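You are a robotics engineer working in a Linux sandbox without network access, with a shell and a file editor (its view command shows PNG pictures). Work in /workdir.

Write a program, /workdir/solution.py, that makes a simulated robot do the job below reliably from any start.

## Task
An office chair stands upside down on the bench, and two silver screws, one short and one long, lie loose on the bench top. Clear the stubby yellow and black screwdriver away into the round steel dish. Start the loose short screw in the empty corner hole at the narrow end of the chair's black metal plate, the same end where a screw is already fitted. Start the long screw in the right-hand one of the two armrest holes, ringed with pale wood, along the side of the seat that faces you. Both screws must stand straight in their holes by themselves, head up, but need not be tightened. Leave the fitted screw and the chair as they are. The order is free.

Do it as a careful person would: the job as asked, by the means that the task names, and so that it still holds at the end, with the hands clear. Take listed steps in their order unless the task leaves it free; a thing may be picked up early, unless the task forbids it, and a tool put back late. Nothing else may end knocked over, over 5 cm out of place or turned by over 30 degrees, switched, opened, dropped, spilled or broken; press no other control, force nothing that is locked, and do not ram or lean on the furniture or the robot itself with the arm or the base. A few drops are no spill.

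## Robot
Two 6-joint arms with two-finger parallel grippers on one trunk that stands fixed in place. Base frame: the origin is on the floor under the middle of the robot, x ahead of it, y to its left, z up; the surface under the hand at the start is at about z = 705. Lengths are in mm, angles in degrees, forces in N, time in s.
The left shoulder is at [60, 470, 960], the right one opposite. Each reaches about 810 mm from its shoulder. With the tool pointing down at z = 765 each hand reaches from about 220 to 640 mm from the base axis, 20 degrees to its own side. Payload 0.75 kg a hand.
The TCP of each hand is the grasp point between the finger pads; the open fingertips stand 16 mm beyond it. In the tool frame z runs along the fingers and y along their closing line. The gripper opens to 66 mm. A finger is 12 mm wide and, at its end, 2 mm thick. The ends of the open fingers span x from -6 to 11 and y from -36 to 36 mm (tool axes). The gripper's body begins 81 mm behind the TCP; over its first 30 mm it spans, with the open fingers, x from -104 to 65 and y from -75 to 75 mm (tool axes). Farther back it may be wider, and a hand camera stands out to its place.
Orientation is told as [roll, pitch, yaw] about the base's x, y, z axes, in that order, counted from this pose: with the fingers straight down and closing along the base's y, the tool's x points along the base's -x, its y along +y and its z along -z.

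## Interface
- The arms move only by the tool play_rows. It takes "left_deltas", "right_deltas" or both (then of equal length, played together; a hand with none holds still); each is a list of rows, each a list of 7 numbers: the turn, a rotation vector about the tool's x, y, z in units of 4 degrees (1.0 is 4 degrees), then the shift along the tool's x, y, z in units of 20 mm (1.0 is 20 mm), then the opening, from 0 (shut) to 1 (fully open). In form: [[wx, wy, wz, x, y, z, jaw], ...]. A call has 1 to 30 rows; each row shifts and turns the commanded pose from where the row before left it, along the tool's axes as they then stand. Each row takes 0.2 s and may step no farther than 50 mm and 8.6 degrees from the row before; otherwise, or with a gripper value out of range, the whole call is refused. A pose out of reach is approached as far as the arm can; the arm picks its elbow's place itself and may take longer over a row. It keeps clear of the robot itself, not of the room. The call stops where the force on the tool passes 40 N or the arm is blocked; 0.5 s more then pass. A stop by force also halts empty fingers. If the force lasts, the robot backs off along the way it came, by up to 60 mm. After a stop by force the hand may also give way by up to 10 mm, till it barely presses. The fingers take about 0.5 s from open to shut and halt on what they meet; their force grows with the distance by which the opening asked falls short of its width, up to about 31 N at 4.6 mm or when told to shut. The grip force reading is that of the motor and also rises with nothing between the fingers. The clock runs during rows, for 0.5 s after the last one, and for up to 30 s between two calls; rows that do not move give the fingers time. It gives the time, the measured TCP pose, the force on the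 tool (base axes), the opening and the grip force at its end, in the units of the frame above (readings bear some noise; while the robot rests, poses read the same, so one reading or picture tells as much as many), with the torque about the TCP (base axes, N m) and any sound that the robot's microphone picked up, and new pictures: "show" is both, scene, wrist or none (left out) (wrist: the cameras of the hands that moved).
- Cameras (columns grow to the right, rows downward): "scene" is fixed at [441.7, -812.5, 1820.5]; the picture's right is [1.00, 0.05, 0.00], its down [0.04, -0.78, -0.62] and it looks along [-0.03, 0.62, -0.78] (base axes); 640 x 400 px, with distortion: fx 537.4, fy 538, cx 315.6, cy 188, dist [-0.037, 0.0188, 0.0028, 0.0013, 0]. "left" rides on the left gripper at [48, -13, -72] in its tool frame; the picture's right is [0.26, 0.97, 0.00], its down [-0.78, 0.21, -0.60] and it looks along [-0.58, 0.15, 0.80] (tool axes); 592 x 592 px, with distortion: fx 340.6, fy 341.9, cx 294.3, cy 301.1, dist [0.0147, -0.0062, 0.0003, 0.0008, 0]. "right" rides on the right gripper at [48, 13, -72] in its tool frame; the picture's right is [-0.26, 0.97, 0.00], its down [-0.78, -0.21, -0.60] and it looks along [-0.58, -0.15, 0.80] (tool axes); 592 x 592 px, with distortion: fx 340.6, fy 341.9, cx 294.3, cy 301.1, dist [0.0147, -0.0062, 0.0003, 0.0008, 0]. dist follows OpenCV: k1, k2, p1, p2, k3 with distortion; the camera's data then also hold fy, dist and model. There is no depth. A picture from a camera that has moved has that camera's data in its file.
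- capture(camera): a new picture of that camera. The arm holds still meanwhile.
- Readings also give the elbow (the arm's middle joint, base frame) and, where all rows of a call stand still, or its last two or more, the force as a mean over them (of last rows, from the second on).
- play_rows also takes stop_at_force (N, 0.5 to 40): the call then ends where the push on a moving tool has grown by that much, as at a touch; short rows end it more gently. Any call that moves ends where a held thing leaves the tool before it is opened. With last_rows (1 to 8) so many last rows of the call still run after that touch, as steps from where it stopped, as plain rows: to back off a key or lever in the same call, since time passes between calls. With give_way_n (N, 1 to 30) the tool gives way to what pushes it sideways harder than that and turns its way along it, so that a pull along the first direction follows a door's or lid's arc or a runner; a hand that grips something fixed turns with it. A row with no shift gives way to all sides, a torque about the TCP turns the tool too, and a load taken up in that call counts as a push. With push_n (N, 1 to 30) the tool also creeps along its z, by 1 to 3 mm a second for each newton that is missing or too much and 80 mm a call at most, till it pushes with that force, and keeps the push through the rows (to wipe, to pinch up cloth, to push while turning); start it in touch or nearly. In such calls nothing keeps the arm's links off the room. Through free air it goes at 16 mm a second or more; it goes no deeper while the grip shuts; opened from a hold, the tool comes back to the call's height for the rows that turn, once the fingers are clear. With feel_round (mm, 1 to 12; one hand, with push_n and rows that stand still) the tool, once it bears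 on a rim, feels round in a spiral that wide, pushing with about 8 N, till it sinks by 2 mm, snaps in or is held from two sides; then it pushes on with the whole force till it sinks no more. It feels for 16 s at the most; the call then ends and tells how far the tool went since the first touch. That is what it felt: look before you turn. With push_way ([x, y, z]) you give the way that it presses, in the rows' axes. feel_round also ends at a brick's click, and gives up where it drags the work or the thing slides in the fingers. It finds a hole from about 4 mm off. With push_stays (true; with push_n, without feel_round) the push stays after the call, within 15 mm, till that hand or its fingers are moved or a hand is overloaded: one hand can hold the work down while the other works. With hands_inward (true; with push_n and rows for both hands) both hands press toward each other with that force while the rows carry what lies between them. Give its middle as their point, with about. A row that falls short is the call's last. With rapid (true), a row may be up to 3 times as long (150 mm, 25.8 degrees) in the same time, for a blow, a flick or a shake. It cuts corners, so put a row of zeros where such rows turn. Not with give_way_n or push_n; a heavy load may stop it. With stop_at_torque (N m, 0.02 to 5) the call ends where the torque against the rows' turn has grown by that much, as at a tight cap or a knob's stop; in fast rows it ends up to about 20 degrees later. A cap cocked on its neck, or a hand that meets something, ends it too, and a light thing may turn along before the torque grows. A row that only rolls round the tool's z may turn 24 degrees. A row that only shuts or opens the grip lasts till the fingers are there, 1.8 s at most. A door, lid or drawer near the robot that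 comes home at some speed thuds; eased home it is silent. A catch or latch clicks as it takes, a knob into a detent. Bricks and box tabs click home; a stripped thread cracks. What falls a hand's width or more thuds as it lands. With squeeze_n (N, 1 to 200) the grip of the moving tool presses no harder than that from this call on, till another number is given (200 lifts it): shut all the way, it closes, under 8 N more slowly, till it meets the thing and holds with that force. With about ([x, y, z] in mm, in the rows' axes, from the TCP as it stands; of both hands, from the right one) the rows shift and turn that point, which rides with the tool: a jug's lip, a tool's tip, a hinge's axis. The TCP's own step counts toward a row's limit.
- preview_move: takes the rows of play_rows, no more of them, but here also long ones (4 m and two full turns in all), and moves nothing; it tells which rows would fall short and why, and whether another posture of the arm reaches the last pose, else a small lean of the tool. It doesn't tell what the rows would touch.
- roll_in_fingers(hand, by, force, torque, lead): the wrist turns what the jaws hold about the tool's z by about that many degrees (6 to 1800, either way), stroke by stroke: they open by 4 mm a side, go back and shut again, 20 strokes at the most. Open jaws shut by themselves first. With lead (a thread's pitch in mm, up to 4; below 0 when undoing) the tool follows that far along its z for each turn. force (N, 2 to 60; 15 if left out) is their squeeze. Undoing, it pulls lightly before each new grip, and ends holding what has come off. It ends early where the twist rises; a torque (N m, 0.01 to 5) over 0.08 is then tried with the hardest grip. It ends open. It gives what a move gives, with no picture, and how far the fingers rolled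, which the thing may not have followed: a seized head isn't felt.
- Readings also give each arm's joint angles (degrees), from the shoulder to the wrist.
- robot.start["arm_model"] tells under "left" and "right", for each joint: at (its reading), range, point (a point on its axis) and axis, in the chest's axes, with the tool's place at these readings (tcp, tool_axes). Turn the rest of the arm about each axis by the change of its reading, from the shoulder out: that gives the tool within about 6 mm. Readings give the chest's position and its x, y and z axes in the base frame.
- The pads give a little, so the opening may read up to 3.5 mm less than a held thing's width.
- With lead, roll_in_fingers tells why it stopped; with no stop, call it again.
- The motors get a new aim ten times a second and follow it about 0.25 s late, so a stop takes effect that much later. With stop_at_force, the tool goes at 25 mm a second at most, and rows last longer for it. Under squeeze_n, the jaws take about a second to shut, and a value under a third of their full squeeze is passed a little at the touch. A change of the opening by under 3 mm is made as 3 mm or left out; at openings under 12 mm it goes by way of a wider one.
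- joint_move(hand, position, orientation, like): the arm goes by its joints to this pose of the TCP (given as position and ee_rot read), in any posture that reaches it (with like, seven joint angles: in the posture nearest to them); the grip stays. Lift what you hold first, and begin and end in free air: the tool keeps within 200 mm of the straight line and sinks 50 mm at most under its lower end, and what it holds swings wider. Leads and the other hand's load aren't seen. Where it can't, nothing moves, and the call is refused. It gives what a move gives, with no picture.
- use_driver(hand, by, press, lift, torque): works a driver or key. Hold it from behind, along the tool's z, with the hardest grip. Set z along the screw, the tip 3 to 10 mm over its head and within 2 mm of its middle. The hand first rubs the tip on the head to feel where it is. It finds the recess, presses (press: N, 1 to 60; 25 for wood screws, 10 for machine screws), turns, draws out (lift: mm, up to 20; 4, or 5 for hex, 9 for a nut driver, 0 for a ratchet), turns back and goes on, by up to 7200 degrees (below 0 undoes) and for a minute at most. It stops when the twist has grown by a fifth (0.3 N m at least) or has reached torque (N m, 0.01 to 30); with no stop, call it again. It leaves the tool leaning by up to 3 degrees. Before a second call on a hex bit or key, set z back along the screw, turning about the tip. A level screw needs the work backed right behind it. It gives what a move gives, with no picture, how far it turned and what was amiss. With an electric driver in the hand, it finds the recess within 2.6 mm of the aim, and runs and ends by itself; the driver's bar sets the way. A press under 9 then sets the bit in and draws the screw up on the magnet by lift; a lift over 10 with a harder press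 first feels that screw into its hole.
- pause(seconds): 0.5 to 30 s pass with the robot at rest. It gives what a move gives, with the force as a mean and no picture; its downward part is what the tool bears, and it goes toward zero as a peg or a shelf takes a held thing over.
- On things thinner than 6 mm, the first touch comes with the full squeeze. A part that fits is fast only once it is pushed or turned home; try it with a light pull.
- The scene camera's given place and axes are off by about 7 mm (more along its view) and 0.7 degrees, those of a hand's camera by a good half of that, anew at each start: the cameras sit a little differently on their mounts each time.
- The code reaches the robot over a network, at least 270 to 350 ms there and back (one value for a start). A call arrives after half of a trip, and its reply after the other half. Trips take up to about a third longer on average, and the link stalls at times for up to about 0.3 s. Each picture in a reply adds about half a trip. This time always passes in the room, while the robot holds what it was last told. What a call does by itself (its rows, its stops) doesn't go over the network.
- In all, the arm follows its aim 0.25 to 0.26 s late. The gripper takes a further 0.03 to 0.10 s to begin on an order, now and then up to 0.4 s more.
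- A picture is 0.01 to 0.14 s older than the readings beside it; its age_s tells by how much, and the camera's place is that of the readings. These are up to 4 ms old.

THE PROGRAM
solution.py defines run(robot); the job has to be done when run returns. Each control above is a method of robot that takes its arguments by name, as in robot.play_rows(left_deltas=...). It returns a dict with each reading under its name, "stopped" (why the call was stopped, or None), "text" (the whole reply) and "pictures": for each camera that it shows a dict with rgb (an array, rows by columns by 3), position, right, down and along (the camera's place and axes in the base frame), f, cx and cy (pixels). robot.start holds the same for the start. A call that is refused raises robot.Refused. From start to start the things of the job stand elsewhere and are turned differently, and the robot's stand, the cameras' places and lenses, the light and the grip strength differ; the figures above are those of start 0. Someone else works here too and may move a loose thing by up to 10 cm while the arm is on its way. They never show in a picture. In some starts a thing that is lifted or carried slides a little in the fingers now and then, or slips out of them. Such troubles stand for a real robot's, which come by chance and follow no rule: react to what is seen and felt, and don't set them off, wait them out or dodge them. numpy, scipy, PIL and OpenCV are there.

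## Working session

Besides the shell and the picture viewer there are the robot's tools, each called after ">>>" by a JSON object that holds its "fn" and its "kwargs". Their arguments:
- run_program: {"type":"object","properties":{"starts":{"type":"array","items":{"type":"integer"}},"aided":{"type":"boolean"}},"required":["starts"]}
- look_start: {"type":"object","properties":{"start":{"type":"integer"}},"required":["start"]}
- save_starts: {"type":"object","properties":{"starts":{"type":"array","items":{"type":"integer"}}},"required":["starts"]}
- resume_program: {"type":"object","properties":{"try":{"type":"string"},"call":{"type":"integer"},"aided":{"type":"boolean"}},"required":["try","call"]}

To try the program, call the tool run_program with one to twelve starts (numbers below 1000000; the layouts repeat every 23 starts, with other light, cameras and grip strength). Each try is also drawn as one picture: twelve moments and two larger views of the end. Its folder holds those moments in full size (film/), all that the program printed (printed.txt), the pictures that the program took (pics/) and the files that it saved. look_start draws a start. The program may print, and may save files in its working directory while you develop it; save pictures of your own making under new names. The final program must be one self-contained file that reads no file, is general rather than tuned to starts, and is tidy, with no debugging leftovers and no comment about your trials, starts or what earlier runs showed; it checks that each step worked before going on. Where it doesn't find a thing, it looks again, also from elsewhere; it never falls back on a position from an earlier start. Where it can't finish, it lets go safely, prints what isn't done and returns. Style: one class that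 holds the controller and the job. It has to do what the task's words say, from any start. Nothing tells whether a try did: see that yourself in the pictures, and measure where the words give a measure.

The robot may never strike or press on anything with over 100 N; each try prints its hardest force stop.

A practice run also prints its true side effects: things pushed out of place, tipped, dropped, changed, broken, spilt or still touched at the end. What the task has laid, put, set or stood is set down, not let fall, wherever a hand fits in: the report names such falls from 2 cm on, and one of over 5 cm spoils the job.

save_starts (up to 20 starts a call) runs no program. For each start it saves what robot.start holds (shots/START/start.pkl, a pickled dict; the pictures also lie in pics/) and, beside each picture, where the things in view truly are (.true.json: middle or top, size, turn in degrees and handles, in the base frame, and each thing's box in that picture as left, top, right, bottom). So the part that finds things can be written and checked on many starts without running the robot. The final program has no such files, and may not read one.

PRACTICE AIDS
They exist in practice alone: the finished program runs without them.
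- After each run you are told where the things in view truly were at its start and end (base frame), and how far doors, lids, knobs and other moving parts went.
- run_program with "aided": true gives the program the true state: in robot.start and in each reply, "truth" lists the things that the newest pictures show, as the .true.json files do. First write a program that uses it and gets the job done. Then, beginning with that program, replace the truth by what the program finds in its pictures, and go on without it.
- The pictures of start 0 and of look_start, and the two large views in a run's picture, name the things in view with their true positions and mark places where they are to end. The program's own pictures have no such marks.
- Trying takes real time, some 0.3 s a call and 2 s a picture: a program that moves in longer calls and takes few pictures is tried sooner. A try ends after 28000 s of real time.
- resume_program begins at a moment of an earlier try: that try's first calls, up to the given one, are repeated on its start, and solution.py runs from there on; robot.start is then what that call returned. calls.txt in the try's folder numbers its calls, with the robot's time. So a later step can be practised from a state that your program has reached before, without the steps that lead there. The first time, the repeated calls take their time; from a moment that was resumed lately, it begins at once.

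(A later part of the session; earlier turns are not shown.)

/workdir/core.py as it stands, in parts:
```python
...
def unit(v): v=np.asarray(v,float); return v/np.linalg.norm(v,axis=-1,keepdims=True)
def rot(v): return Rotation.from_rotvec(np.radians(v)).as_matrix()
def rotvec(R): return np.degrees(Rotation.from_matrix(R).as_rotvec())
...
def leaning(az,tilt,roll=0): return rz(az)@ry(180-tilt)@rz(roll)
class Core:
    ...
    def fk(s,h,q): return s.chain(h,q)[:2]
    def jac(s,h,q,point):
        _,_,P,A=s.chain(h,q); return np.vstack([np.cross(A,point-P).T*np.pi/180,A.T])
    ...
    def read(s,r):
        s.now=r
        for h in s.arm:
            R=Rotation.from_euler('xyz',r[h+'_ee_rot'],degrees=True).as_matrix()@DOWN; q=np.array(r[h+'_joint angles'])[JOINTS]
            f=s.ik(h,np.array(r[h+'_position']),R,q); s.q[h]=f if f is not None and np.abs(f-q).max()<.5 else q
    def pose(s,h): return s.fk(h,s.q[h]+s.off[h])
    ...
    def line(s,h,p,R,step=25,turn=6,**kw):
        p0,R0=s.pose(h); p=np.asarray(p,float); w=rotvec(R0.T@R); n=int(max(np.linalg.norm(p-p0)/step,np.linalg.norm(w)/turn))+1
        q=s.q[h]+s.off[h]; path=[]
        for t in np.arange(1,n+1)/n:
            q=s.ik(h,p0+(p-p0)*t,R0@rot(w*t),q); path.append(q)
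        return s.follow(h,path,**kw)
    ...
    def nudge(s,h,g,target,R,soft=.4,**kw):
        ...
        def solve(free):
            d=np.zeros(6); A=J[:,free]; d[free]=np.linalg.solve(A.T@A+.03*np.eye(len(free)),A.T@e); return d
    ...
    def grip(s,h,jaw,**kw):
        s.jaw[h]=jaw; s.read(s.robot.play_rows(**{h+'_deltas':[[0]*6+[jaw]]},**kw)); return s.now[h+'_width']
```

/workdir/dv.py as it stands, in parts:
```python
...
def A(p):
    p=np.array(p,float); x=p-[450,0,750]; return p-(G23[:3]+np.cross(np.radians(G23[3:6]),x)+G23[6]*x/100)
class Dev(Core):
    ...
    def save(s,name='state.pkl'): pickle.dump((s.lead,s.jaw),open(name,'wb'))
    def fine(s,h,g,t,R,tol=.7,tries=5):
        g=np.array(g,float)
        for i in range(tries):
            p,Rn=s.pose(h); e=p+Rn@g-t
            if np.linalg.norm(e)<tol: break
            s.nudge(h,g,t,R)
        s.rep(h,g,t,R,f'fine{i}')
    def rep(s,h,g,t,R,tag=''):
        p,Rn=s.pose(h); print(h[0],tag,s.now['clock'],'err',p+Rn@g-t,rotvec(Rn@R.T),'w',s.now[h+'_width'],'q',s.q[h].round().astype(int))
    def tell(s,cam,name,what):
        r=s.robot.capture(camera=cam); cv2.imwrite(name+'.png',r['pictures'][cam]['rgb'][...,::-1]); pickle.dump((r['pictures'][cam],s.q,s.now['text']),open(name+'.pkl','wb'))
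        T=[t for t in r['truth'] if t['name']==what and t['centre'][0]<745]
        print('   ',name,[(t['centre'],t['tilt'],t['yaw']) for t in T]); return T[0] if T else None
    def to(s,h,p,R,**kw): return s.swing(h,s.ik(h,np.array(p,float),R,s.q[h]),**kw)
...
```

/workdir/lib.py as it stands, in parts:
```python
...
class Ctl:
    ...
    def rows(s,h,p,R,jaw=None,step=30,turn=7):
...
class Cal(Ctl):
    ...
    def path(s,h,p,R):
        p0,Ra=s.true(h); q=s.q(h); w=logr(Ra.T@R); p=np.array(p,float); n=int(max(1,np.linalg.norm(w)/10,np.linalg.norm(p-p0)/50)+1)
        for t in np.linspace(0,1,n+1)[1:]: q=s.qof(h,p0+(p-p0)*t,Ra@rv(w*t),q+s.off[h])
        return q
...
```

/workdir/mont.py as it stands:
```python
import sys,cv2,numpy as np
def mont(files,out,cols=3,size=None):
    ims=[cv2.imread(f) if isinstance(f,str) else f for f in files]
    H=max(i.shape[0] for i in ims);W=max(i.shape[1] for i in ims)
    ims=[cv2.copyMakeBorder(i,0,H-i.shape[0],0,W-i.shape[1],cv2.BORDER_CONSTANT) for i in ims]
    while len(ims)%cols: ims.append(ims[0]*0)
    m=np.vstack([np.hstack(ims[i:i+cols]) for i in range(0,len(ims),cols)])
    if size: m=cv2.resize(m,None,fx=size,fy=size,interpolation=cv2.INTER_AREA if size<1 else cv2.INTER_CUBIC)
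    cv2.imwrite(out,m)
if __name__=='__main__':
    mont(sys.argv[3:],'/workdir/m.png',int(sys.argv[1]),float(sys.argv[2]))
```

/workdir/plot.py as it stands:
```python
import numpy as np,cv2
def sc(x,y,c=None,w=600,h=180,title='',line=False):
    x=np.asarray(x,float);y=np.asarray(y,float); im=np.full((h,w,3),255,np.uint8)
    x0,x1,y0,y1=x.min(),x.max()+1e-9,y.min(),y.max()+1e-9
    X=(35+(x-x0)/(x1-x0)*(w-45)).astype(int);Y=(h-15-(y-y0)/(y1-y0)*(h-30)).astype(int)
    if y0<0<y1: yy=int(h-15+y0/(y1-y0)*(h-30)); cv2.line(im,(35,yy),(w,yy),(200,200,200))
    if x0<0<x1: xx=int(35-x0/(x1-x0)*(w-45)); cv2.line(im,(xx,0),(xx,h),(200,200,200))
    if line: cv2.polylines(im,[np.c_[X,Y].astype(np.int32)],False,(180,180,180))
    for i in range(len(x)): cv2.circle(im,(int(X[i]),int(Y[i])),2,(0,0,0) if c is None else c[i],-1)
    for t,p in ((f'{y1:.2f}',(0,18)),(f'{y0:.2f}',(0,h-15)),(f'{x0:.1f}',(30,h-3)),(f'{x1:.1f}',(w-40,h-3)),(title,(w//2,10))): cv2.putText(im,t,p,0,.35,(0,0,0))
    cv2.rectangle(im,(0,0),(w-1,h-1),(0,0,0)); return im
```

>>> {"fn": "run_program", "kwargs": {"starts": [23], "aided": true}}

```text
start 23: the program ran to its end; ended at 94 s after 61 calls; force stops 0; side effects: screw long is still touched; picture: runs/016_start23/film.png
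truly, at the start (base frame, mm): stubby screwdriver middle [515.0, -56.0, 801.0], turned -17.0 degrees; screw dish middle [298.0, -227.0, 718.0], turned 56.0 degrees; short screw middle [364.0, 169.0, 710.0], turned 0.0 degrees; near left plate hole top [641.0, 80.0, 780.0], turned -102.0 degrees; long screw middle [335.0, 86.0, 710.0], turned -90.0 degrees; near right armrest hole top [510.0, -65.0, 780.0], turned -102.0 degrees; castor middle [399.0, -2.0, 1167.0], turned -102.0 degrees; castor socket middle [567.0, -296.0, 1135.0], turned to 0.0 degrees (shut 0.0, open 360.0); gas lift middle [700.0, -27.0, 1061.0], slid to -0.0 (shut -100.0, open 0.0); five-star base middle [700.0, -27.0, 1120.0], turned to -0.0 degrees (shut 0.0, open 360.0); tilt housing middle [700.0, -34.0, 840.0], turned to -0.0 degrees (shut 0.0, open 12.0); red screwdriver middle [694.0, 143.0, 800.0], turned 174.0 degrees; tilt mechanism middle [700.0, -21.0, 803.0], turned -90.0 degrees; tension knob middle [700.0, -101.0, 852.0], turned to 360.0 degrees (shut 0.0, open 1440.0)
truly, at the end (base frame, mm): stubby screwdriver middle [298.0, -224.0, 726.0], turned 64.0 degrees; screw dish middle [298.0, -227.0, 718.0], turned 56.0 degrees; short screw middle [364.0, 169.0, 710.0], turned 0.0 degrees; near left plate hole top [641.0, 80.0, 780.0], turned -102.0 degrees; long screw middle [508.0, -57.0, 832.0], turned 125.0 degrees; near right armrest hole top [510.0, -65.0, 780.0], turned -102.0 degrees; tilt housing middle [700.0, -34.0, 840.0], turned to -0.0 degrees (shut 0.0, open 12.0); tension knob middle [700.0, -101.0, 852.0], turned to 360.0 degrees (shut 0.0, open 1440.0); tilt mechanism middle [700.0, -21.0, 803.0], turned -90.0 degrees; chair seat middle [718.0, -13.0, 745.0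], turned -102.0 degrees; gas lift middle [700.0, -27.0, 1061.0], slid to -0.0 (shut -100.0, open 0.0); height lever middle [797.0, -2.0, 845.0], turned to -0.0 degrees (shut 0.0, open 12.0); red screwdriver middle [694.0, 143.0, 800.0], turned 174.0 degrees; five-star base middle [700.0, -27.0, 1120.0], turned to -0.0 degrees (shut 0.0, open 360.0); castor middle [399.0, -2.0, 1167.0], turned -102.0 degrees; castor socket middle [567.0, -296.0, 1135.0], turned to 0.0 degrees (shut 0.0, open 360.0)
truly, parts that move: castor socket turns from 0 (shut) to 360 (open) degrees: 0 at the start, 0 to 0 on the way, 0 at the end; gas lift slides from -100 (shut) to 0 (open) mm: -0 at the start, -0 to -0 on the way, -0 at the end; five-star base turns from 0 (shut) to 360 (open) degrees: -0 at the start, -0 to -0 on the way, -0 at the end; tilt housing turns from 0 (shut) to 12 (open) degrees: -0 at the start, -0 to -0 on the way, -0 at the end; tension knob turns from 0 (shut) to 1440 (open) degrees: 360 at the start, 360 to 360 on the way, 360 at the end; height lever turns from 0 (shut) to 12 (open) degrees: -0 at the start, -0 to -0 on the way, -0 at the end
r fine1 10.2 err [0.5 0.4 5.7] [ 0.5 -0.   0. ] w 65.9 q [44 52 56  0 57 61]
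32.1
    a [([499.0, -66.0, 848.0], 89, -39.0)]
r fine1 21.2 err [1.6 0.7 0.9] [ 0.1 -0.1 -0.2] w 32.1 q [ 49  29 124  -1  27  65]
    b [([298.0, -224.0, 726.0], 90, 64.0)]
l fine2 36.1 err [-0.  -0.2  0.3] [ 0.4  0.4 -0.2] w 30.0 q [54 44 90  0 49 31]
l fine2 38.5 err [ 0.2 -0.4  0.2] [ 0.5  0.3 -0.2] w 30.0 q [54 45 90  0 49 31]
l fine2 42.0 err [ 0.7 -0.7  0.8] [-0.1 -0.  -0. ] w 30.0 q [54 45 90  0 48 31]
    c [([335.0, 86.0, 710.0], 84, -90.0)]
11.3
    d [([335.0, 87.0, 710.0], 84, -93.0)]
    e [([332.0, 86.0, 758.0], 83, -93.0)]
l fine1 50.6 err [-0.6 -0.1  0.3] [-0.  -0.  -0.1] w 11.3 q [47 48 82  0 53  1]
l fine2 54.2 err [ 0.1 -0.8  1. ] [0.  0.  0.1] w 11.3 q [47 49 81  0 53  1]
    e2 [([399.0, 100.0, 710.0], 84, -117.0)]
l fine2 69.0 err [-0.2  0.3  0. ] [0.3 0.2 0.5] w 29.4 q [  51   40  112 -113   13  -54]
l fine2 72.5 err [ 1.5  1.7 -0.4] [ 0.7 -0.6  0.9] w 29.4 q [  51   40  112 -115   14  -52]
l fine2 76.1 err [-0.2 -2.4  1.6] [ 0.4  0.1 -0.1] w 29.0 q [  51   40  111 -115   13  -52]
    c2 [([399.0, 100.0, 710.0], 84, -117.0)]
11.5
    d2 [([398.0, 95.0, 710.0], 85, -86.0)]
    e3 [([402.0, 104.0, 859.0], 85, -83.0)]
    f [([455.0, 7.0, 842.0], 8, 125.0)]
    g [([508.0, -57.0, 832.0], 8, 125.0)]
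[-5.5  2.4 25.3]
```

```bash
cd /workdir; python3 mont.py 3 1 runs/016_start23/{c,d,c2,d2,e3,g}.png
```

```text
(no output)
```

View /workdir/m.png

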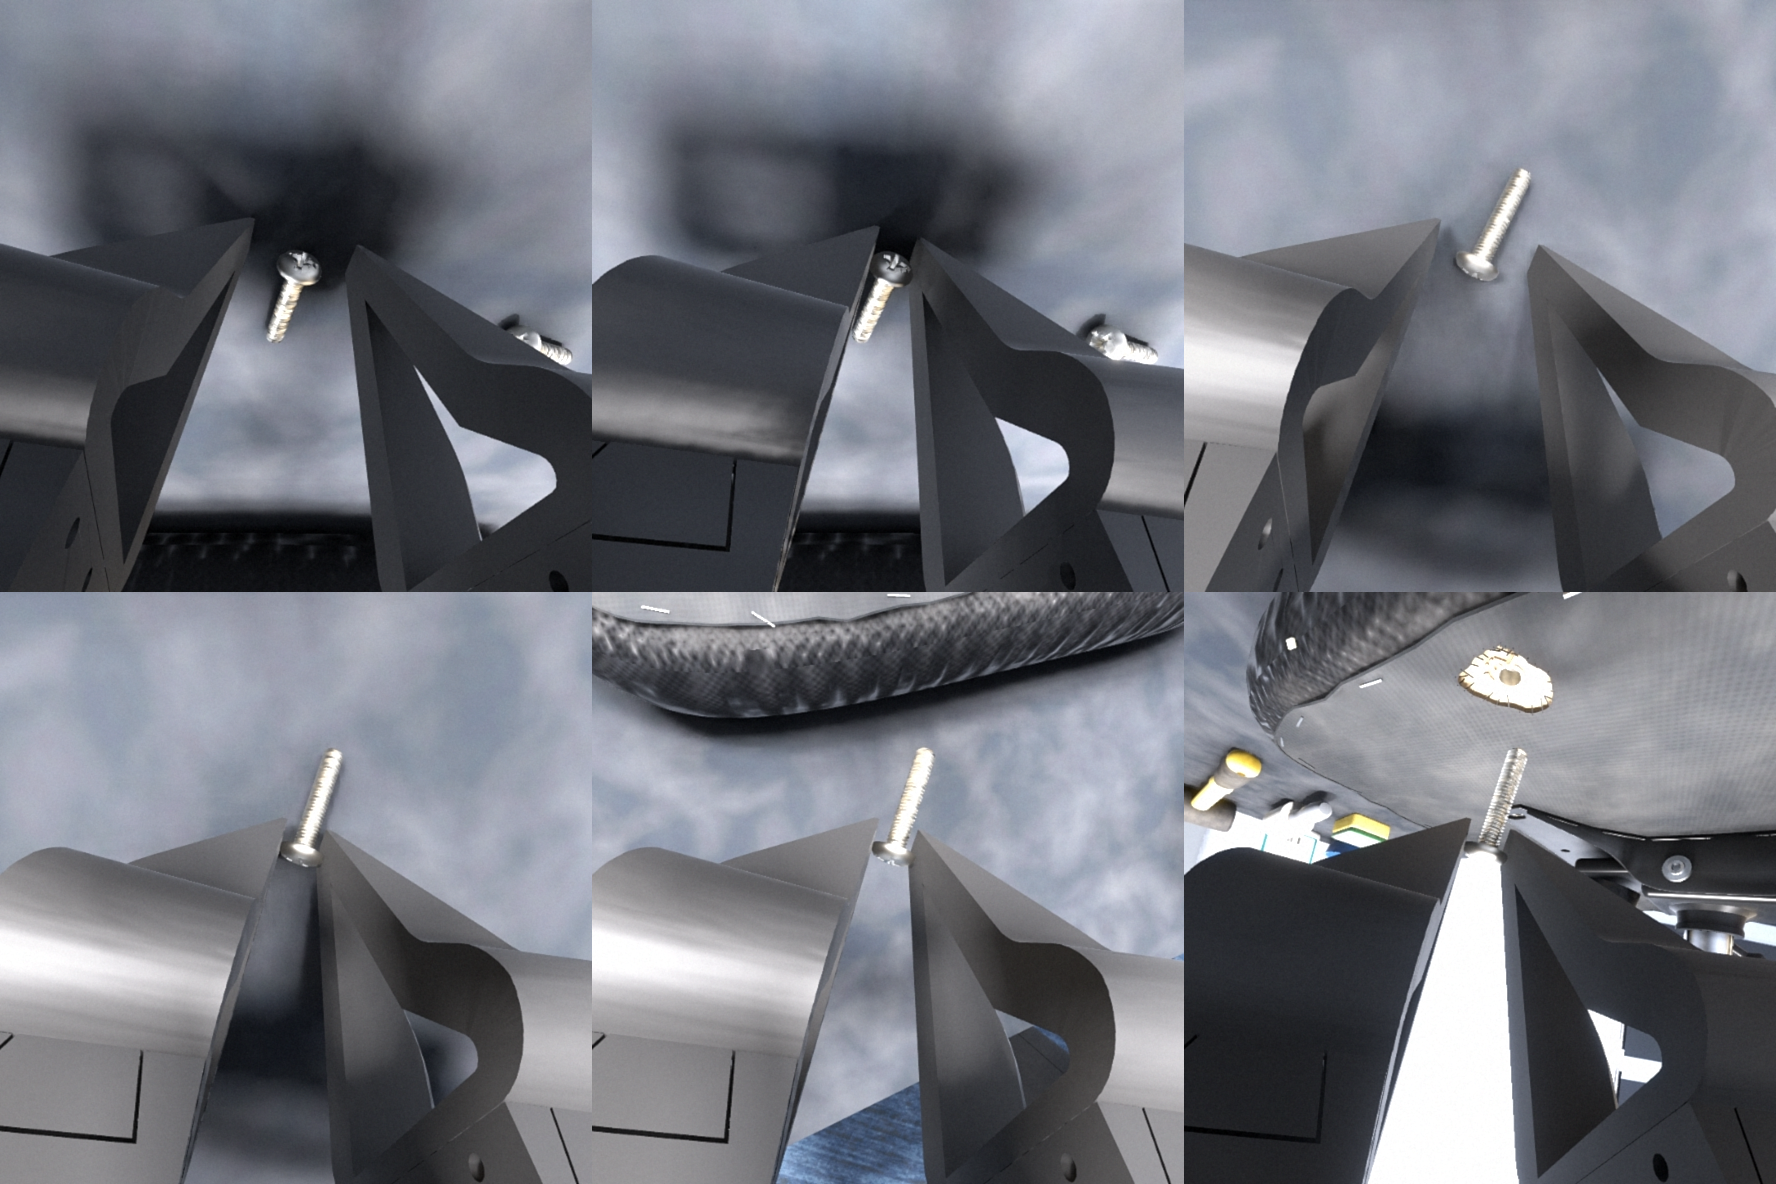

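```bash
cd /workdir; cat > solution.py <<'EOF'
import sys; sys.path.insert(0,'/workdir')
from dv import *
from scipy.optimize import least_squares
def run(robot):
    c=Dev(robot,'/workdir/runs/016_start23/state.pkl'); h='left'; N='long screw'
    obs=[]
    for w in ([0,0,0],[8,0,0],[0,8,0],[-8,0,0],[0,-8,0]):
        c.line(h,A([503,-57,860]),rot(w)@leaning(-50,50)); t=c.tell(h,'o',N); obs.append((*c.pose(h),A(t['centre']),t['tilt']))
    a=unit(least_squares(lambda a:[np.degrees(np.arccos(-(R@unit([a[0],a[1],1]))[2]))-t for p,R,x,t in obs],[1,0]).x.tolist()+[1])
    cen=np.mean([R.T@(x-p) for p,R,x,t in obs],0); print('axis',a*100,'centre',cen,'head',cen-15*a); tip=cen+17*a
    def RR(az):
        R=leaning(az,50); d=R@a; return rot(np.degrees(np.cross(d,-UP)))@R
    R=RR(-25); hole=A([510,-65,780]); c.line(h,hole+[0,0,45]-R@tip,R); c.line(h,hole+[0,0,16]-R@tip,R,step=10)
    for dz in (12,10,8): c.fine(h,tip,hole+[0,0,dz],R,.5,3); t=c.tell(h,f'p{dz}',N)
    for dz in (6,4.5,3,1.5,0,-1.5): c.nudge(h,tip,hole+[0,0,dz],R); c.rep(h,tip,hole+[0,0,dz],R); t=c.tell(h,f'p{dz}',N)
    pickle.dump((a,tip),open('tip.pkl','wb')); c.save()
EOF
```

```text
(no output)
```

>>> {"fn": "resume_program", "kwargs": {"try": "016_start23", "call": 61, "aided": true}}

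```text
start 23: the program ran to its end; ended at 128 s after 36 calls; force stops 0; side effects: screw long is still touched; picture: runs/017_start23/film.png
truly, at the start (base frame, mm): stubby screwdriver middle [515.0, -56.0, 801.0], turned -17.0 degrees; screw dish middle [298.0, -227.0, 718.0], turned 56.0 degrees; short screw middle [364.0, 169.0, 710.0], turned 0.0 degrees; near left plate hole top [641.0, 80.0, 780.0], turned -102.0 degrees; long screw middle [335.0, 86.0, 710.0], turned -90.0 degrees; near right armrest hole top [510.0, -65.0, 780.0], turned -102.0 degrees; castor middle [399.0, -2.0, 1167.0], turned -102.0 degrees; castor socket middle [567.0, -296.0, 1135.0], turned to 0.0 degrees (shut 0.0, open 360.0); gas lift middle [700.0, -27.0, 1061.0], slid to -0.0 (shut -100.0, open 0.0); five-star base middle [700.0, -27.0, 1120.0], turned to -0.0 degrees (shut 0.0, open 360.0); tilt housing middle [700.0, -34.0, 840.0], turned to -0.0 degrees (shut 0.0, open 12.0); red screwdriver middle [694.0, 143.0, 800.0], turned 174.0 degrees; tilt mechanism middle [700.0, -21.0, 803.0], turned -90.0 degrees; tension knob middle [700.0, -101.0, 852.0], turned to 360.0 degrees (shut 0.0, open 1440.0)
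truly, at the end (base frame, mm): stubby screwdriver middle [298.0, -224.0, 726.0], turned 64.0 degrees; screw dish middle [298.0, -227.0, 718.0], turned 56.0 degrees; near left plate hole top [641.0, 80.0, 780.0], turned -102.0 degrees; long screw middle [511.0, -66.0, 802.0], turned 125.0 degrees; near right armrest hole top [510.0, -65.0, 780.0], turned -102.0 degrees; tilt housing middle [700.0, -34.0, 840.0], turned to -0.0 degrees (shut 0.0, open 12.0); tension knob middle [700.0, -101.0, 852.0], turned to 360.0 degrees (shut 0.0, open 1440.0); tilt mechanism middle [700.0, -21.0, 803.0], turned -90.0 degrees; chair seat middle [718.0, -13.0, 745.0], turned -102.0 degrees; short screw middle [759.0, 80.0, 779.0], turned -82.0 degrees; height lever middle [797.0, -2.0, 845.0], turned to -0.0 degrees (shut 0.0, open 12.0); gas lift middle [700.0, -27.0, 1061.0], slid to -0.0 (shut -100.0, open 0.0); red screwdriver middle [694.0, 143.0, 800.0], turned 174.0 degrees; five-star base middle [700.0, -27.0, 1120.0], turned to -0.0 degrees (shut 0.0, open 360.0); castor middle [399.0, -2.0, 1167.0], turned -102.0 degrees; castor socket middle [567.0, -296.0, 1135.0], turned to 0.0 degrees (shut 0.0, open 360.0)
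truly, parts that move: castor socket turns from 0 (shut) to 360 (open) degrees: 0 at the start, 0 to 0 on the way, 0 at the end; gas lift slides from -100 (shut) to 0 (open) mm: -0 at the start, -0 to -0 on the way, -0 at the end; five-star base turns from 0 (shut) to 360 (open) degrees: -0 at the start, -0 to -0 on the way, -0 at the end; tilt housing turns from 0 (shut) to 12 (open) degrees: -0 at the start, -0 to -0 on the way, -0 at the end; tension knob turns from 0 (shut) to 1440 (open) degrees: 360 at the start, 360 to 360 on the way, 360 at the end; height lever turns from 0 (shut) to 12 (open) degrees: -0 at the start, -0 to -0 on the way, -0 at the end
    o [([509.0, -61.0, 835.0], 7, 125.0)]
    o [([510.0, -57.0, 834.0], 14, 126.0)]
    o [([504.0, -60.0, 834.0], 7, 124.0)]
    o [([509.0, -63.0, 837.0], 5, 125.0)]
    o [([513.0, -60.0, 837.0], 13, 125.0)]
axis [77.8 11.7 61.8] centre [15.1  2.7 20.6] head [ 3.5  0.9 11.3]
l fine2 109.8 err [1.5 0.2 1.3] [-0.1  0.1  0.6] w 11.1 q [ 55  55  59 -52  28  73]
    p12 [([513.0, -63.0, 810.0], 4, 125.0)]
l fine2 113.7 err [ 1.7 -1.4  3.2] [-0.5 -0.1  0.2] w 11.1 q [ 55  56  59 -53  28  73]
    p10 [([513.0, -65.0, 810.0], 4, 125.0)]
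l fine2 117.7 err [1.  0.3 1.5] [ 0.2 -0.2  0. ] w 11.1 q [ 55  56  59 -53  28  73]
    p8 [([512.0, -64.0, 806.0], 5, 125.0)]
l  119.3 err [-0.8 -0.5 -0.8] [0.1 0.4 0.1] w 11.1 q [ 55  56  59 -52  28  73]
    p6 [([510.0, -64.0, 802.0], 4, 125.0)]
l  121.2 err [-0.5 -0.9  0.7] [ 0.   0.3 -0.1] w 11.1 q [ 55  56  59 -52  27  73]
    p4.5 [([511.0, -64.0, 802.0], 4, 125.0)]
l  122.8 err [ 0.1 -0.8  1.8] [ 0.   0.  -0.3] w 11.1 q [ 55  56  59 -53  27  74]
    p3 [([511.0, -65.0, 802.0], 5, 125.0)]
l  124.4 err [ 0.7 -1.1  3.4] [-0.1 -0.2 -0.4] w 11.1 q [ 55  56  60 -54  27  74]
    p1.5 [([511.0, -65.0, 802.0], 5, 124.0)]
l  126.0 err [ 0.6 -1.5  5.1] [-0.2  0.1  0.3] w 11.1 q [ 55  56  59 -53  28  74]
    p0 [([511.0, -65.0, 802.0], 5, 125.0)]
l  127.6 err [ 1.3 -3.1  6. ] [-0.6 -0.4 -0.4] w 11.1 q [ 55  56  59 -55  26  75]
    p-1.5 [([511.0, -66.0, 802.0], 8, 125.0)]
```

```bash
cd /workdir; cat > crop.py <<'EOF'
import sys,cv2,numpy as np
x0,y0,x1,y1,sc,cols=map(float,sys.argv[1:7]); ims=[]
for f in sys.argv[7:]:
    im=cv2.resize(cv2.imread(f)[int(y0):int(y1),int(x0):int(x1)],None,fx=sc,fy=sc,interpolation=cv2.INTER_CUBIC); cv2.putText(im,f.split('/')[-1][:-4],(3,14),0,.5,(0,255,0)); ims.append(im)
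cols=int(cols)
while len(ims)%cols: ims.append(ims[0]*0)
cv2.imwrite('/workdir/m.png',np.vstack([np.hstack(ims[i:i+cols]) for i in range(0,len(ims),cols)]))
EOF
python3 crop.py 260 90 420 290 2.2 4 runs/017_start23/p{12,10,8,6,4.5,3,0,-1.5}.png
```

```text
(no output)
```

View /workdir/m.png

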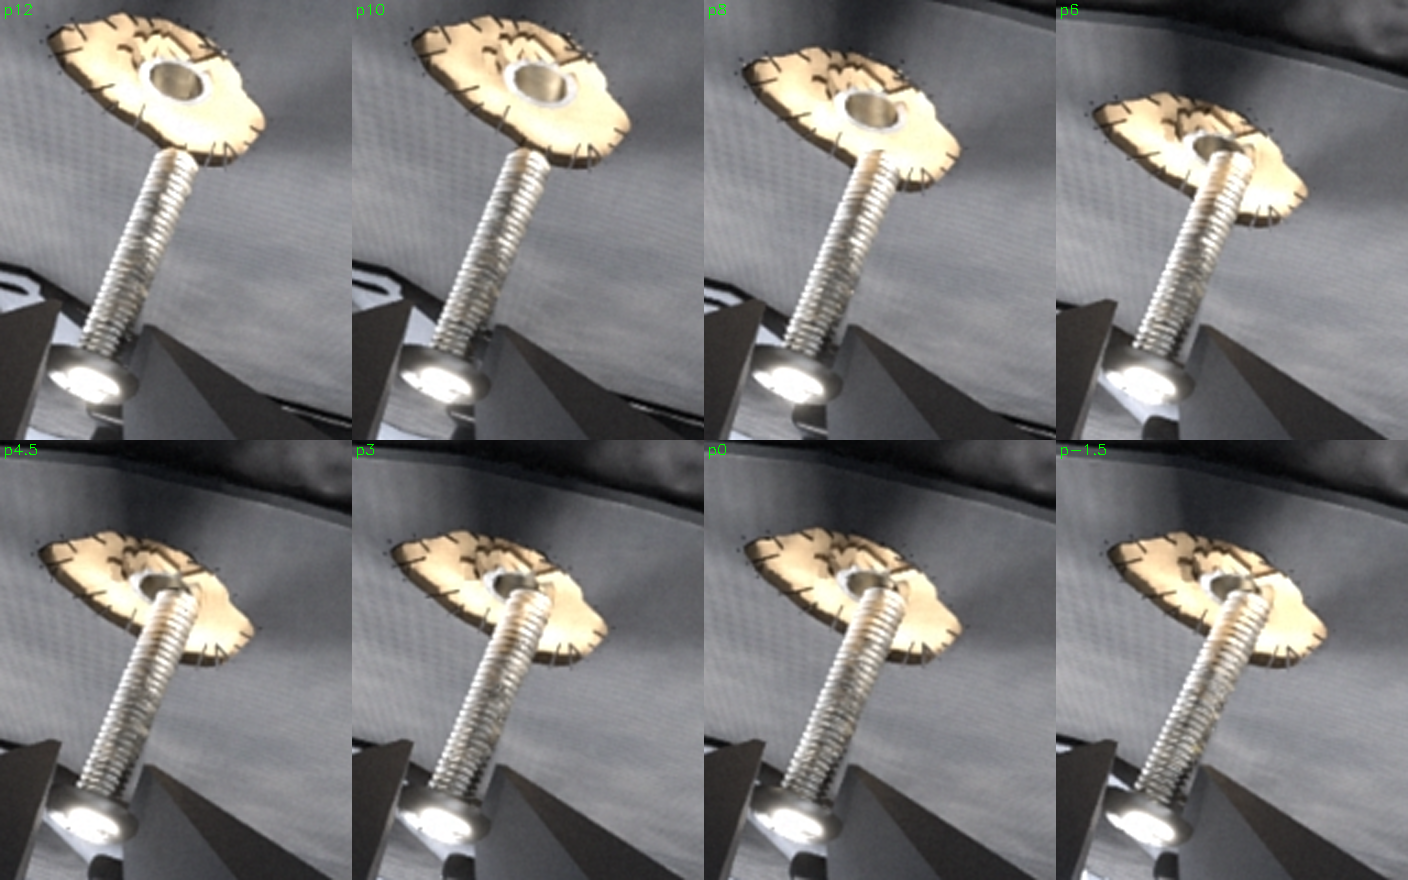

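```bash
cd /workdir; cat > solution.py <<'EOF'
import sys; sys.path.insert(0,'/workdir')
from dv import *
def run(robot):
    c=Dev(robot,'/workdir/runs/016_start23/state.pkl'); h='left'; N='long screw'
    a,tip=pickle.load(open('/workdir/runs/017_start23/tip.pkl','rb')); cen=tip-17*a; a=unit(a+[0,.05,0]); tip=cen+17*a
    def RR(az):
        R=leaning(az,50); d=R@a; return rot(np.degrees(np.cross(d,-UP)))@R
    R=RR(-20); hole=A([510,-65,780])+[-1.6,-.4,0]; c.line(h,hole+[0,0,45]-R@tip,R); c.line(h,hole+[0,0,18]-R@tip,R,step=10)
    for dz in (13,10,8): c.fine(h,tip,hole+[0,0,dz],R,.5,2); t=c.tell(h,f'p{dz}',N)
    for dz in (6,4.5,3,1.5,0,-1.5): c.nudge(h,tip,hole+[0,0,dz],R); c.rep(h,tip,hole+[0,0,dz],R); t=c.tell(h,f'p{dz}',N)
    c.save()
    if t['centre'][2]>799: return
    for az in range(-30,-81,-10):
        R=RR(az); c.line(h,hole+[0,0,-1.5]-R@tip,R,turn=3); c.rep(h,tip,hole,R); c.tell(h,f't{az}',N)
    c.grip(h,.4); c.robot.pause(seconds=2); c.tell(h,'r',N); c.save('state2.pkl')
EOF
```

```text
(no output)
```

>>> {"fn": "resume_program", "kwargs": {"try": "016_start23", "call": 61, "aided": true}}

```text
start 23: the program ran to its end; ended at 116 s after 23 calls; force stops 0; side effects: seat is still touched; picture: runs/018_start23/film.png
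truly, at the start (base frame, mm): stubby screwdriver middle [515.0, -56.0, 801.0], turned -17.0 degrees; screw dish middle [298.0, -227.0, 718.0], turned 56.0 degrees; short screw middle [364.0, 169.0, 710.0], turned 0.0 degrees; near left plate hole top [641.0, 80.0, 780.0], turned -102.0 degrees; long screw middle [335.0, 86.0, 710.0], turned -90.0 degrees; near right armrest hole top [510.0, -65.0, 780.0], turned -102.0 degrees; castor middle [399.0, -2.0, 1167.0], turned -102.0 degrees; castor socket middle [567.0, -296.0, 1135.0], turned to 0.0 degrees (shut 0.0, open 360.0); gas lift middle [700.0, -27.0, 1061.0], slid to -0.0 (shut -100.0, open 0.0); five-star base middle [700.0, -27.0, 1120.0], turned to -0.0 degrees (shut 0.0, open 360.0); tilt housing middle [700.0, -34.0, 840.0], turned to -0.0 degrees (shut 0.0, open 12.0); red screwdriver middle [694.0, 143.0, 800.0], turned 174.0 degrees; tilt mechanism middle [700.0, -21.0, 803.0], turned -90.0 degrees; tension knob middle [700.0, -101.0, 852.0], turned to 360.0 degrees (shut 0.0, open 1440.0)
truly, at the end (base frame, mm): stubby screwdriver middle [298.0, -224.0, 726.0], turned 64.0 degrees; screw dish middle [298.0, -227.0, 718.0], turned 56.0 degrees; near left plate hole top [641.0, 80.0, 780.0], turned -102.0 degrees; long screw middle [508.0, -68.0, 802.0], turned 151.0 degrees; near right armrest hole top [510.0, -65.0, 780.0], turned -102.0 degrees; tilt housing middle [700.0, -34.0, 840.0], turned to -0.0 degrees (shut 0.0, open 12.0); tension knob middle [700.0, -101.0, 852.0], turned to 360.0 degrees (shut 0.0, open 1440.0); tilt mechanism middle [700.0, -21.0, 803.0], turned -90.0 degrees; chair seat middle [718.0, -13.0, 745.0], turned -102.0 degrees; height lever middle [797.0, -2.0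, 845.0], turned to -0.0 degrees (shut 0.0, open 12.0); gas lift middle [700.0, -27.0, 1061.0], slid to -0.0 (shut -100.0, open 0.0); red screwdriver middle [694.0, 143.0, 800.0], turned 175.0 degrees; five-star base middle [700.0, -27.0, 1120.0], turned to -0.0 degrees (shut 0.0, open 360.0); castor middle [399.0, -2.0, 1167.0], turned -102.0 degrees; castor socket middle [567.0, -296.0, 1135.0], turned to 0.0 degrees (shut 0.0, open 360.0)
truly, parts that move: castor socket turns from 0 (shut) to 360 (open) degrees: 0 at the start, 0 to 0 on the way, 0 at the end; gas lift slides from -100 (shut) to 0 (open) mm: -0 at the start, -0 to -0 on the way, -0 at the end; five-star base turns from 0 (shut) to 360 (open) degrees: -0 at the start, -0 to -0 on the way, -0 at the end; tilt housing turns from 0 (shut) to 12 (open) degrees: -0 at the start, -0 to -0 on the way, -0 at the end; tension knob turns from 0 (shut) to 1440 (open) degrees: 360 at the start, 360 to 360 on the way, 360 at the end; height lever turns from 0 (shut) to 12 (open) degrees: -0 at the start, -0 to -0 on the way, -0 at the end
l fine1 99.6 err [-0.4  3.5 -4.5] [0.5 0.2 0.2] w 11.5 q [ 56  56  60 -55  31  81]
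    p13 [([509.0, -61.0, 805.0], 2, 155.0)]
l fine1 102.4 err [-0.8  1.3 -1.7] [-0.   0.3  0.4] w 11.5 q [ 56  56  59 -55  30  82]
    p10 [([509.0, -63.0, 805.0], 3, 155.0)]
l fine1 105.3 err [-1.3  3.1 -2.6] [0.6 0.3 0.4] w 11.5 q [ 56  56  59 -55  31  81]
    p8 [([508.0, -62.0, 802.0], 2, 155.0)]
l  106.9 err [ 0.9 -2.5  1.2] [-0.2  0.2 -0.1] w 11.5 q [ 56  57  58 -54  30  80]
    p6 [([510.0, -67.0, 805.0], 3, 155.0)]
l  108.6 err [ 0.8 -0.3  0. ] [ 0.1 -0.1 -0.1] w 11.5 q [ 56  57  59 -56  30  82]
    p4.5 [([510.0, -65.0, 802.0], 2, 155.0)]
l  110.3 err [ 0.7 -0.2  1.5] [ 0.1 -0.2 -0.1] w 11.5 q [ 56  57  59 -56  30  82]
    p3 [([510.0, -65.0, 802.0], 3, 155.0)]
l  111.9 err [ 0.4 -0.1  3. ] [-0.  -0.1 -0.2] w 11.5 q [ 56  57  59 -56  30  82]
    p1.5 [([510.0, -65.0, 802.0], 3, 154.0)]
l  113.5 err [ 2.7 -4.2  4.5] [-0.5 -0.2 -0.3] w 11.3 q [ 56  58  57 -56  30  81]
    p0 [([511.0, -67.0, 802.0], 6, 153.0)]
l  115.2 err [-2.2 -5.5  4.1] [-0.2 -0.2 -0.2] w 11.1 q [ 56  57  58 -56  30  82]
    p-1.5 [([508.0, -68.0, 802.0], 9, 151.0)]
```

```bash
cd /workdir; cat > solution.py <<'EOF'
import sys; sys.path.insert(0,'/workdir')
from dv import *
def run(robot):
    c=Dev(robot); h='left'; c.off[h]*=0; log=[]
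    c.to(h,[350,200,900],leaning(-45,10),jaw=.2); c.to(h,[503,-57,880],leaning(-25,50)); c.line(h,[503,-57,860],leaning(-25,50))
    aim=c.q[h]+c.lead[h]
    def step(d):
        nonlocal aim
        p0,R0=c.fk(h,aim); aim=aim+d; p,R=c.fk(h,aim)
        c.read(robot.play_rows(left_deltas=[[*map(float,rotvec(R0.T@R)/4),*map(float,R0.T@(p-p0)/20),.2]]))
    for j,st in ((0,.05),(2,.1),(3,.1),(4,.1),(5,.1),(1,.25)):
        for sg,n in ((-1,18),(1,18),(-1,16),(1,16)):
            for i in range(n):
                step(np.eye(6)[j]*st*sg); log.append((j,aim.copy(),c.q[h].copy(),c.now['clock']))
    pickle.dump(log,open('st.pkl','wb'))
EOF
cat > dev/stair.py <<'EOF'
import sys,pickle; sys.path.insert(0,'/workdir')
import numpy as np,cv2
from plot import sc
L=pickle.load(open(sys.argv[1],'rb')); J=np.array([l[0] for l in L]);A=np.array([l[1] for l in L]);Q=np.array([l[2] for l in L]); rows=[]
for j in range(6):
    m=J==j; C=[(255,0,0) if k==j else (0,0,0) for k in J]
    rows.append(np.hstack([sc(range(len(J)),Q[:,j]-A[:,j],C,1100,line=True),sc(A[m,j]-A[m,j][0],Q[m,j]-A[m,j][0],None,400,line=True)]))
cv2.imwrite('m.png',np.vstack(rows))
EOF
```

```text
(no output)
```

>>> {"fn": "run_program", "kwargs": {"starts": [23]}}

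```text
start 23: the program ran to its end; ended at 412 s after 411 calls; force stops 0; side effects: none; picture: runs/019_start23/film.png
truly, at the start (base frame, mm): stubby screwdriver middle [515.0, -56.0, 801.0], turned -17.0 degrees; screw dish middle [298.0, -227.0, 718.0], turned 56.0 degrees; short screw middle [364.0, 169.0, 710.0], turned 0.0 degrees; near left plate hole top [641.0, 80.0, 780.0], turned -102.0 degrees; long screw middle [335.0, 86.0, 710.0], turned -90.0 degrees; near right armrest hole top [510.0, -65.0, 780.0], turned -102.0 degrees; castor middle [399.0, -2.0, 1167.0], turned -102.0 degrees; castor socket middle [567.0, -296.0, 1135.0], turned to 0.0 degrees (shut 0.0, open 360.0); gas lift middle [700.0, -27.0, 1061.0], slid to -0.0 (shut -100.0, open 0.0); five-star base middle [700.0, -27.0, 1120.0], turned to -0.0 degrees (shut 0.0, open 360.0); tilt housing middle [700.0, -34.0, 840.0], turned to -0.0 degrees (shut 0.0, open 12.0); red screwdriver middle [694.0, 143.0, 800.0], turned 174.0 degrees; tilt mechanism middle [700.0, -21.0, 803.0], turned -90.0 degrees; tension knob middle [700.0, -101.0, 852.0], turned to 360.0 degrees (shut 0.0, open 1440.0)
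truly, at the end (base frame, mm): stubby screwdriver middle [515.0, -56.0, 801.0], turned -17.0 degrees; screw dish middle [298.0, -227.0, 718.0], turned 56.0 degrees; short screw middle [364.0, 169.0, 710.0], turned 0.0 degrees; near left plate hole top [641.0, 80.0, 780.0], turned -102.0 degrees; long screw middle [335.0, 86.0, 710.0], turned -90.0 degrees; near right armrest hole top [510.0, -65.0, 780.0], turned -102.0 degrees; castor middle [399.0, -2.0, 1167.0], turned -102.0 degrees; tension knob middle [700.0, -101.0, 852.0], turned to 360.0 degrees (shut 0.0, open 1440.0); tilt housing middle [700.0, -34.0, 840.0], turned to -0.0 degrees (shut 0.0, open 12.0); tilt mechanism middle [700.0, -21.0, 803.0], turned -90.0 degrees; chair seat middle [718.0, -13.0, 745.0], turned -102.0 degrees; castor socket middle [567.0, -296.0, 1135.0], turned to 0.0 degrees (shut 0.0, open 360.0); gas lift middle [700.0, -27.0, 1061.0], slid to -0.0 (shut -100.0, open 0.0); height lever middle [797.0, -2.0, 845.0], turned to -0.0 degrees (shut 0.0, open 12.0); short screw middle [759.0, 80.0, 779.0], turned -82.0 degrees; five-star base middle [700.0, -27.0, 1120.0], turned to -0.0 degrees (shut 0.0, open 360.0)
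truly, parts that move: castor socket turns from 0 (shut) to 360 (open) degrees: 0 at the start, 0 to 0 on the way, 0 at the end; gas lift slides from -100 (shut) to 0 (open) mm: -0 at the start, -0 to -0 on the way, -0 at the end; five-star base turns from 0 (shut) to 360 (open) degrees: -0 at the start, -0 to -0 on the way, -0 at the end; tilt housing turns from 0 (shut) to 12 (open) degrees: -0 at the start, -0 to -0 on the way, -0 at the end; tension knob turns from 0 (shut) to 1440 (open) degrees: 360 at the start, 360 to 360 on the way, 360 at the end; height lever turns from 0 (shut) to 12 (open) degrees: -0 at the start, -0 to -0 on the way, -0 at the end
```

```bash
cd /workdir; python3 dev/stair.py runs/019_start23/st.pkl
```

```text
(no output)
```

View /workdir/m.png

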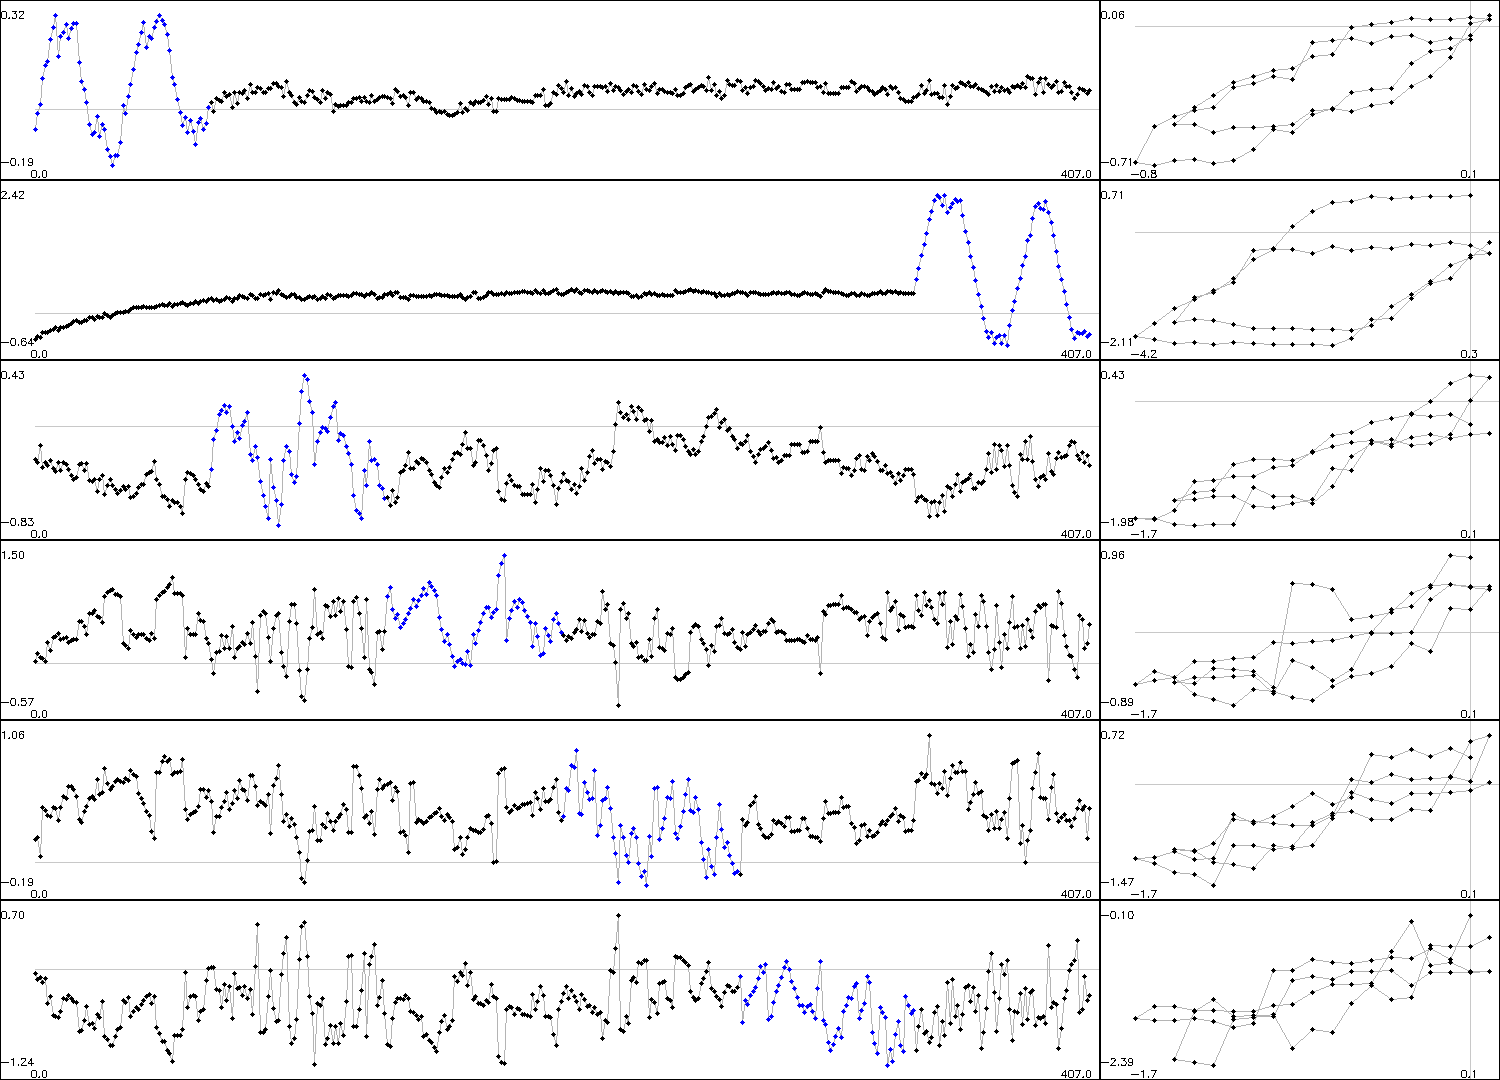

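```bash
cd /workdir; cat > dev/stair2.py <<'EOF'
import sys,pickle; sys.path.insert(0,'/workdir')
from core import *
from plot import sc
class Rb: start=pickle.load(open('shots/23/start.pkl','rb'))
c=Core(Rb); h='left'
L=pickle.load(open(sys.argv[1],'rb')); J=np.array([l[0] for l in L]);A=np.array([l[1] for l in L]);Q=np.array([l[2] for l in L]); rows=[]
b=(Q-A).mean(0); E=[];P=[]
for a,q in zip(A,Q):
    p,R=c.fk(h,a); Jm=c.jac(h,a,p); d=q-a-b; d3=-np.linalg.solve(Jm[:3,:3],Jm[:3,3:]@d[3:]); dd=np.r_[d3,d[3:]]
    E.append(R.T@Jm[3:]@dd); P.append(R.T@Jm[:3]@d)
E=np.array(E);P=np.array(P); col=[(0,0,0),(255,0,0),(0,0,255),(0,160,0),(255,0,255),(0,160,255)]; C=[col[j] for j in J]
for k in range(3): rows.append(sc(range(len(J)),E[:,k],C,1800,160,line=True,title='ik rot err tool axis %d'%k))
rows.append(sc(range(len(J)),np.linalg.norm(E,axis=1),C,1800,160,line=True))
for k in range(3): rows.append(sc(range(340),P[:340,k],C,1800,160,line=True,title='pos err %d'%k))
cv2.imwrite('m.png',np.vstack(rows))
EOF
python3 dev/stair2.py runs/019_start23/st.pkl
```

```text
(no output)
```

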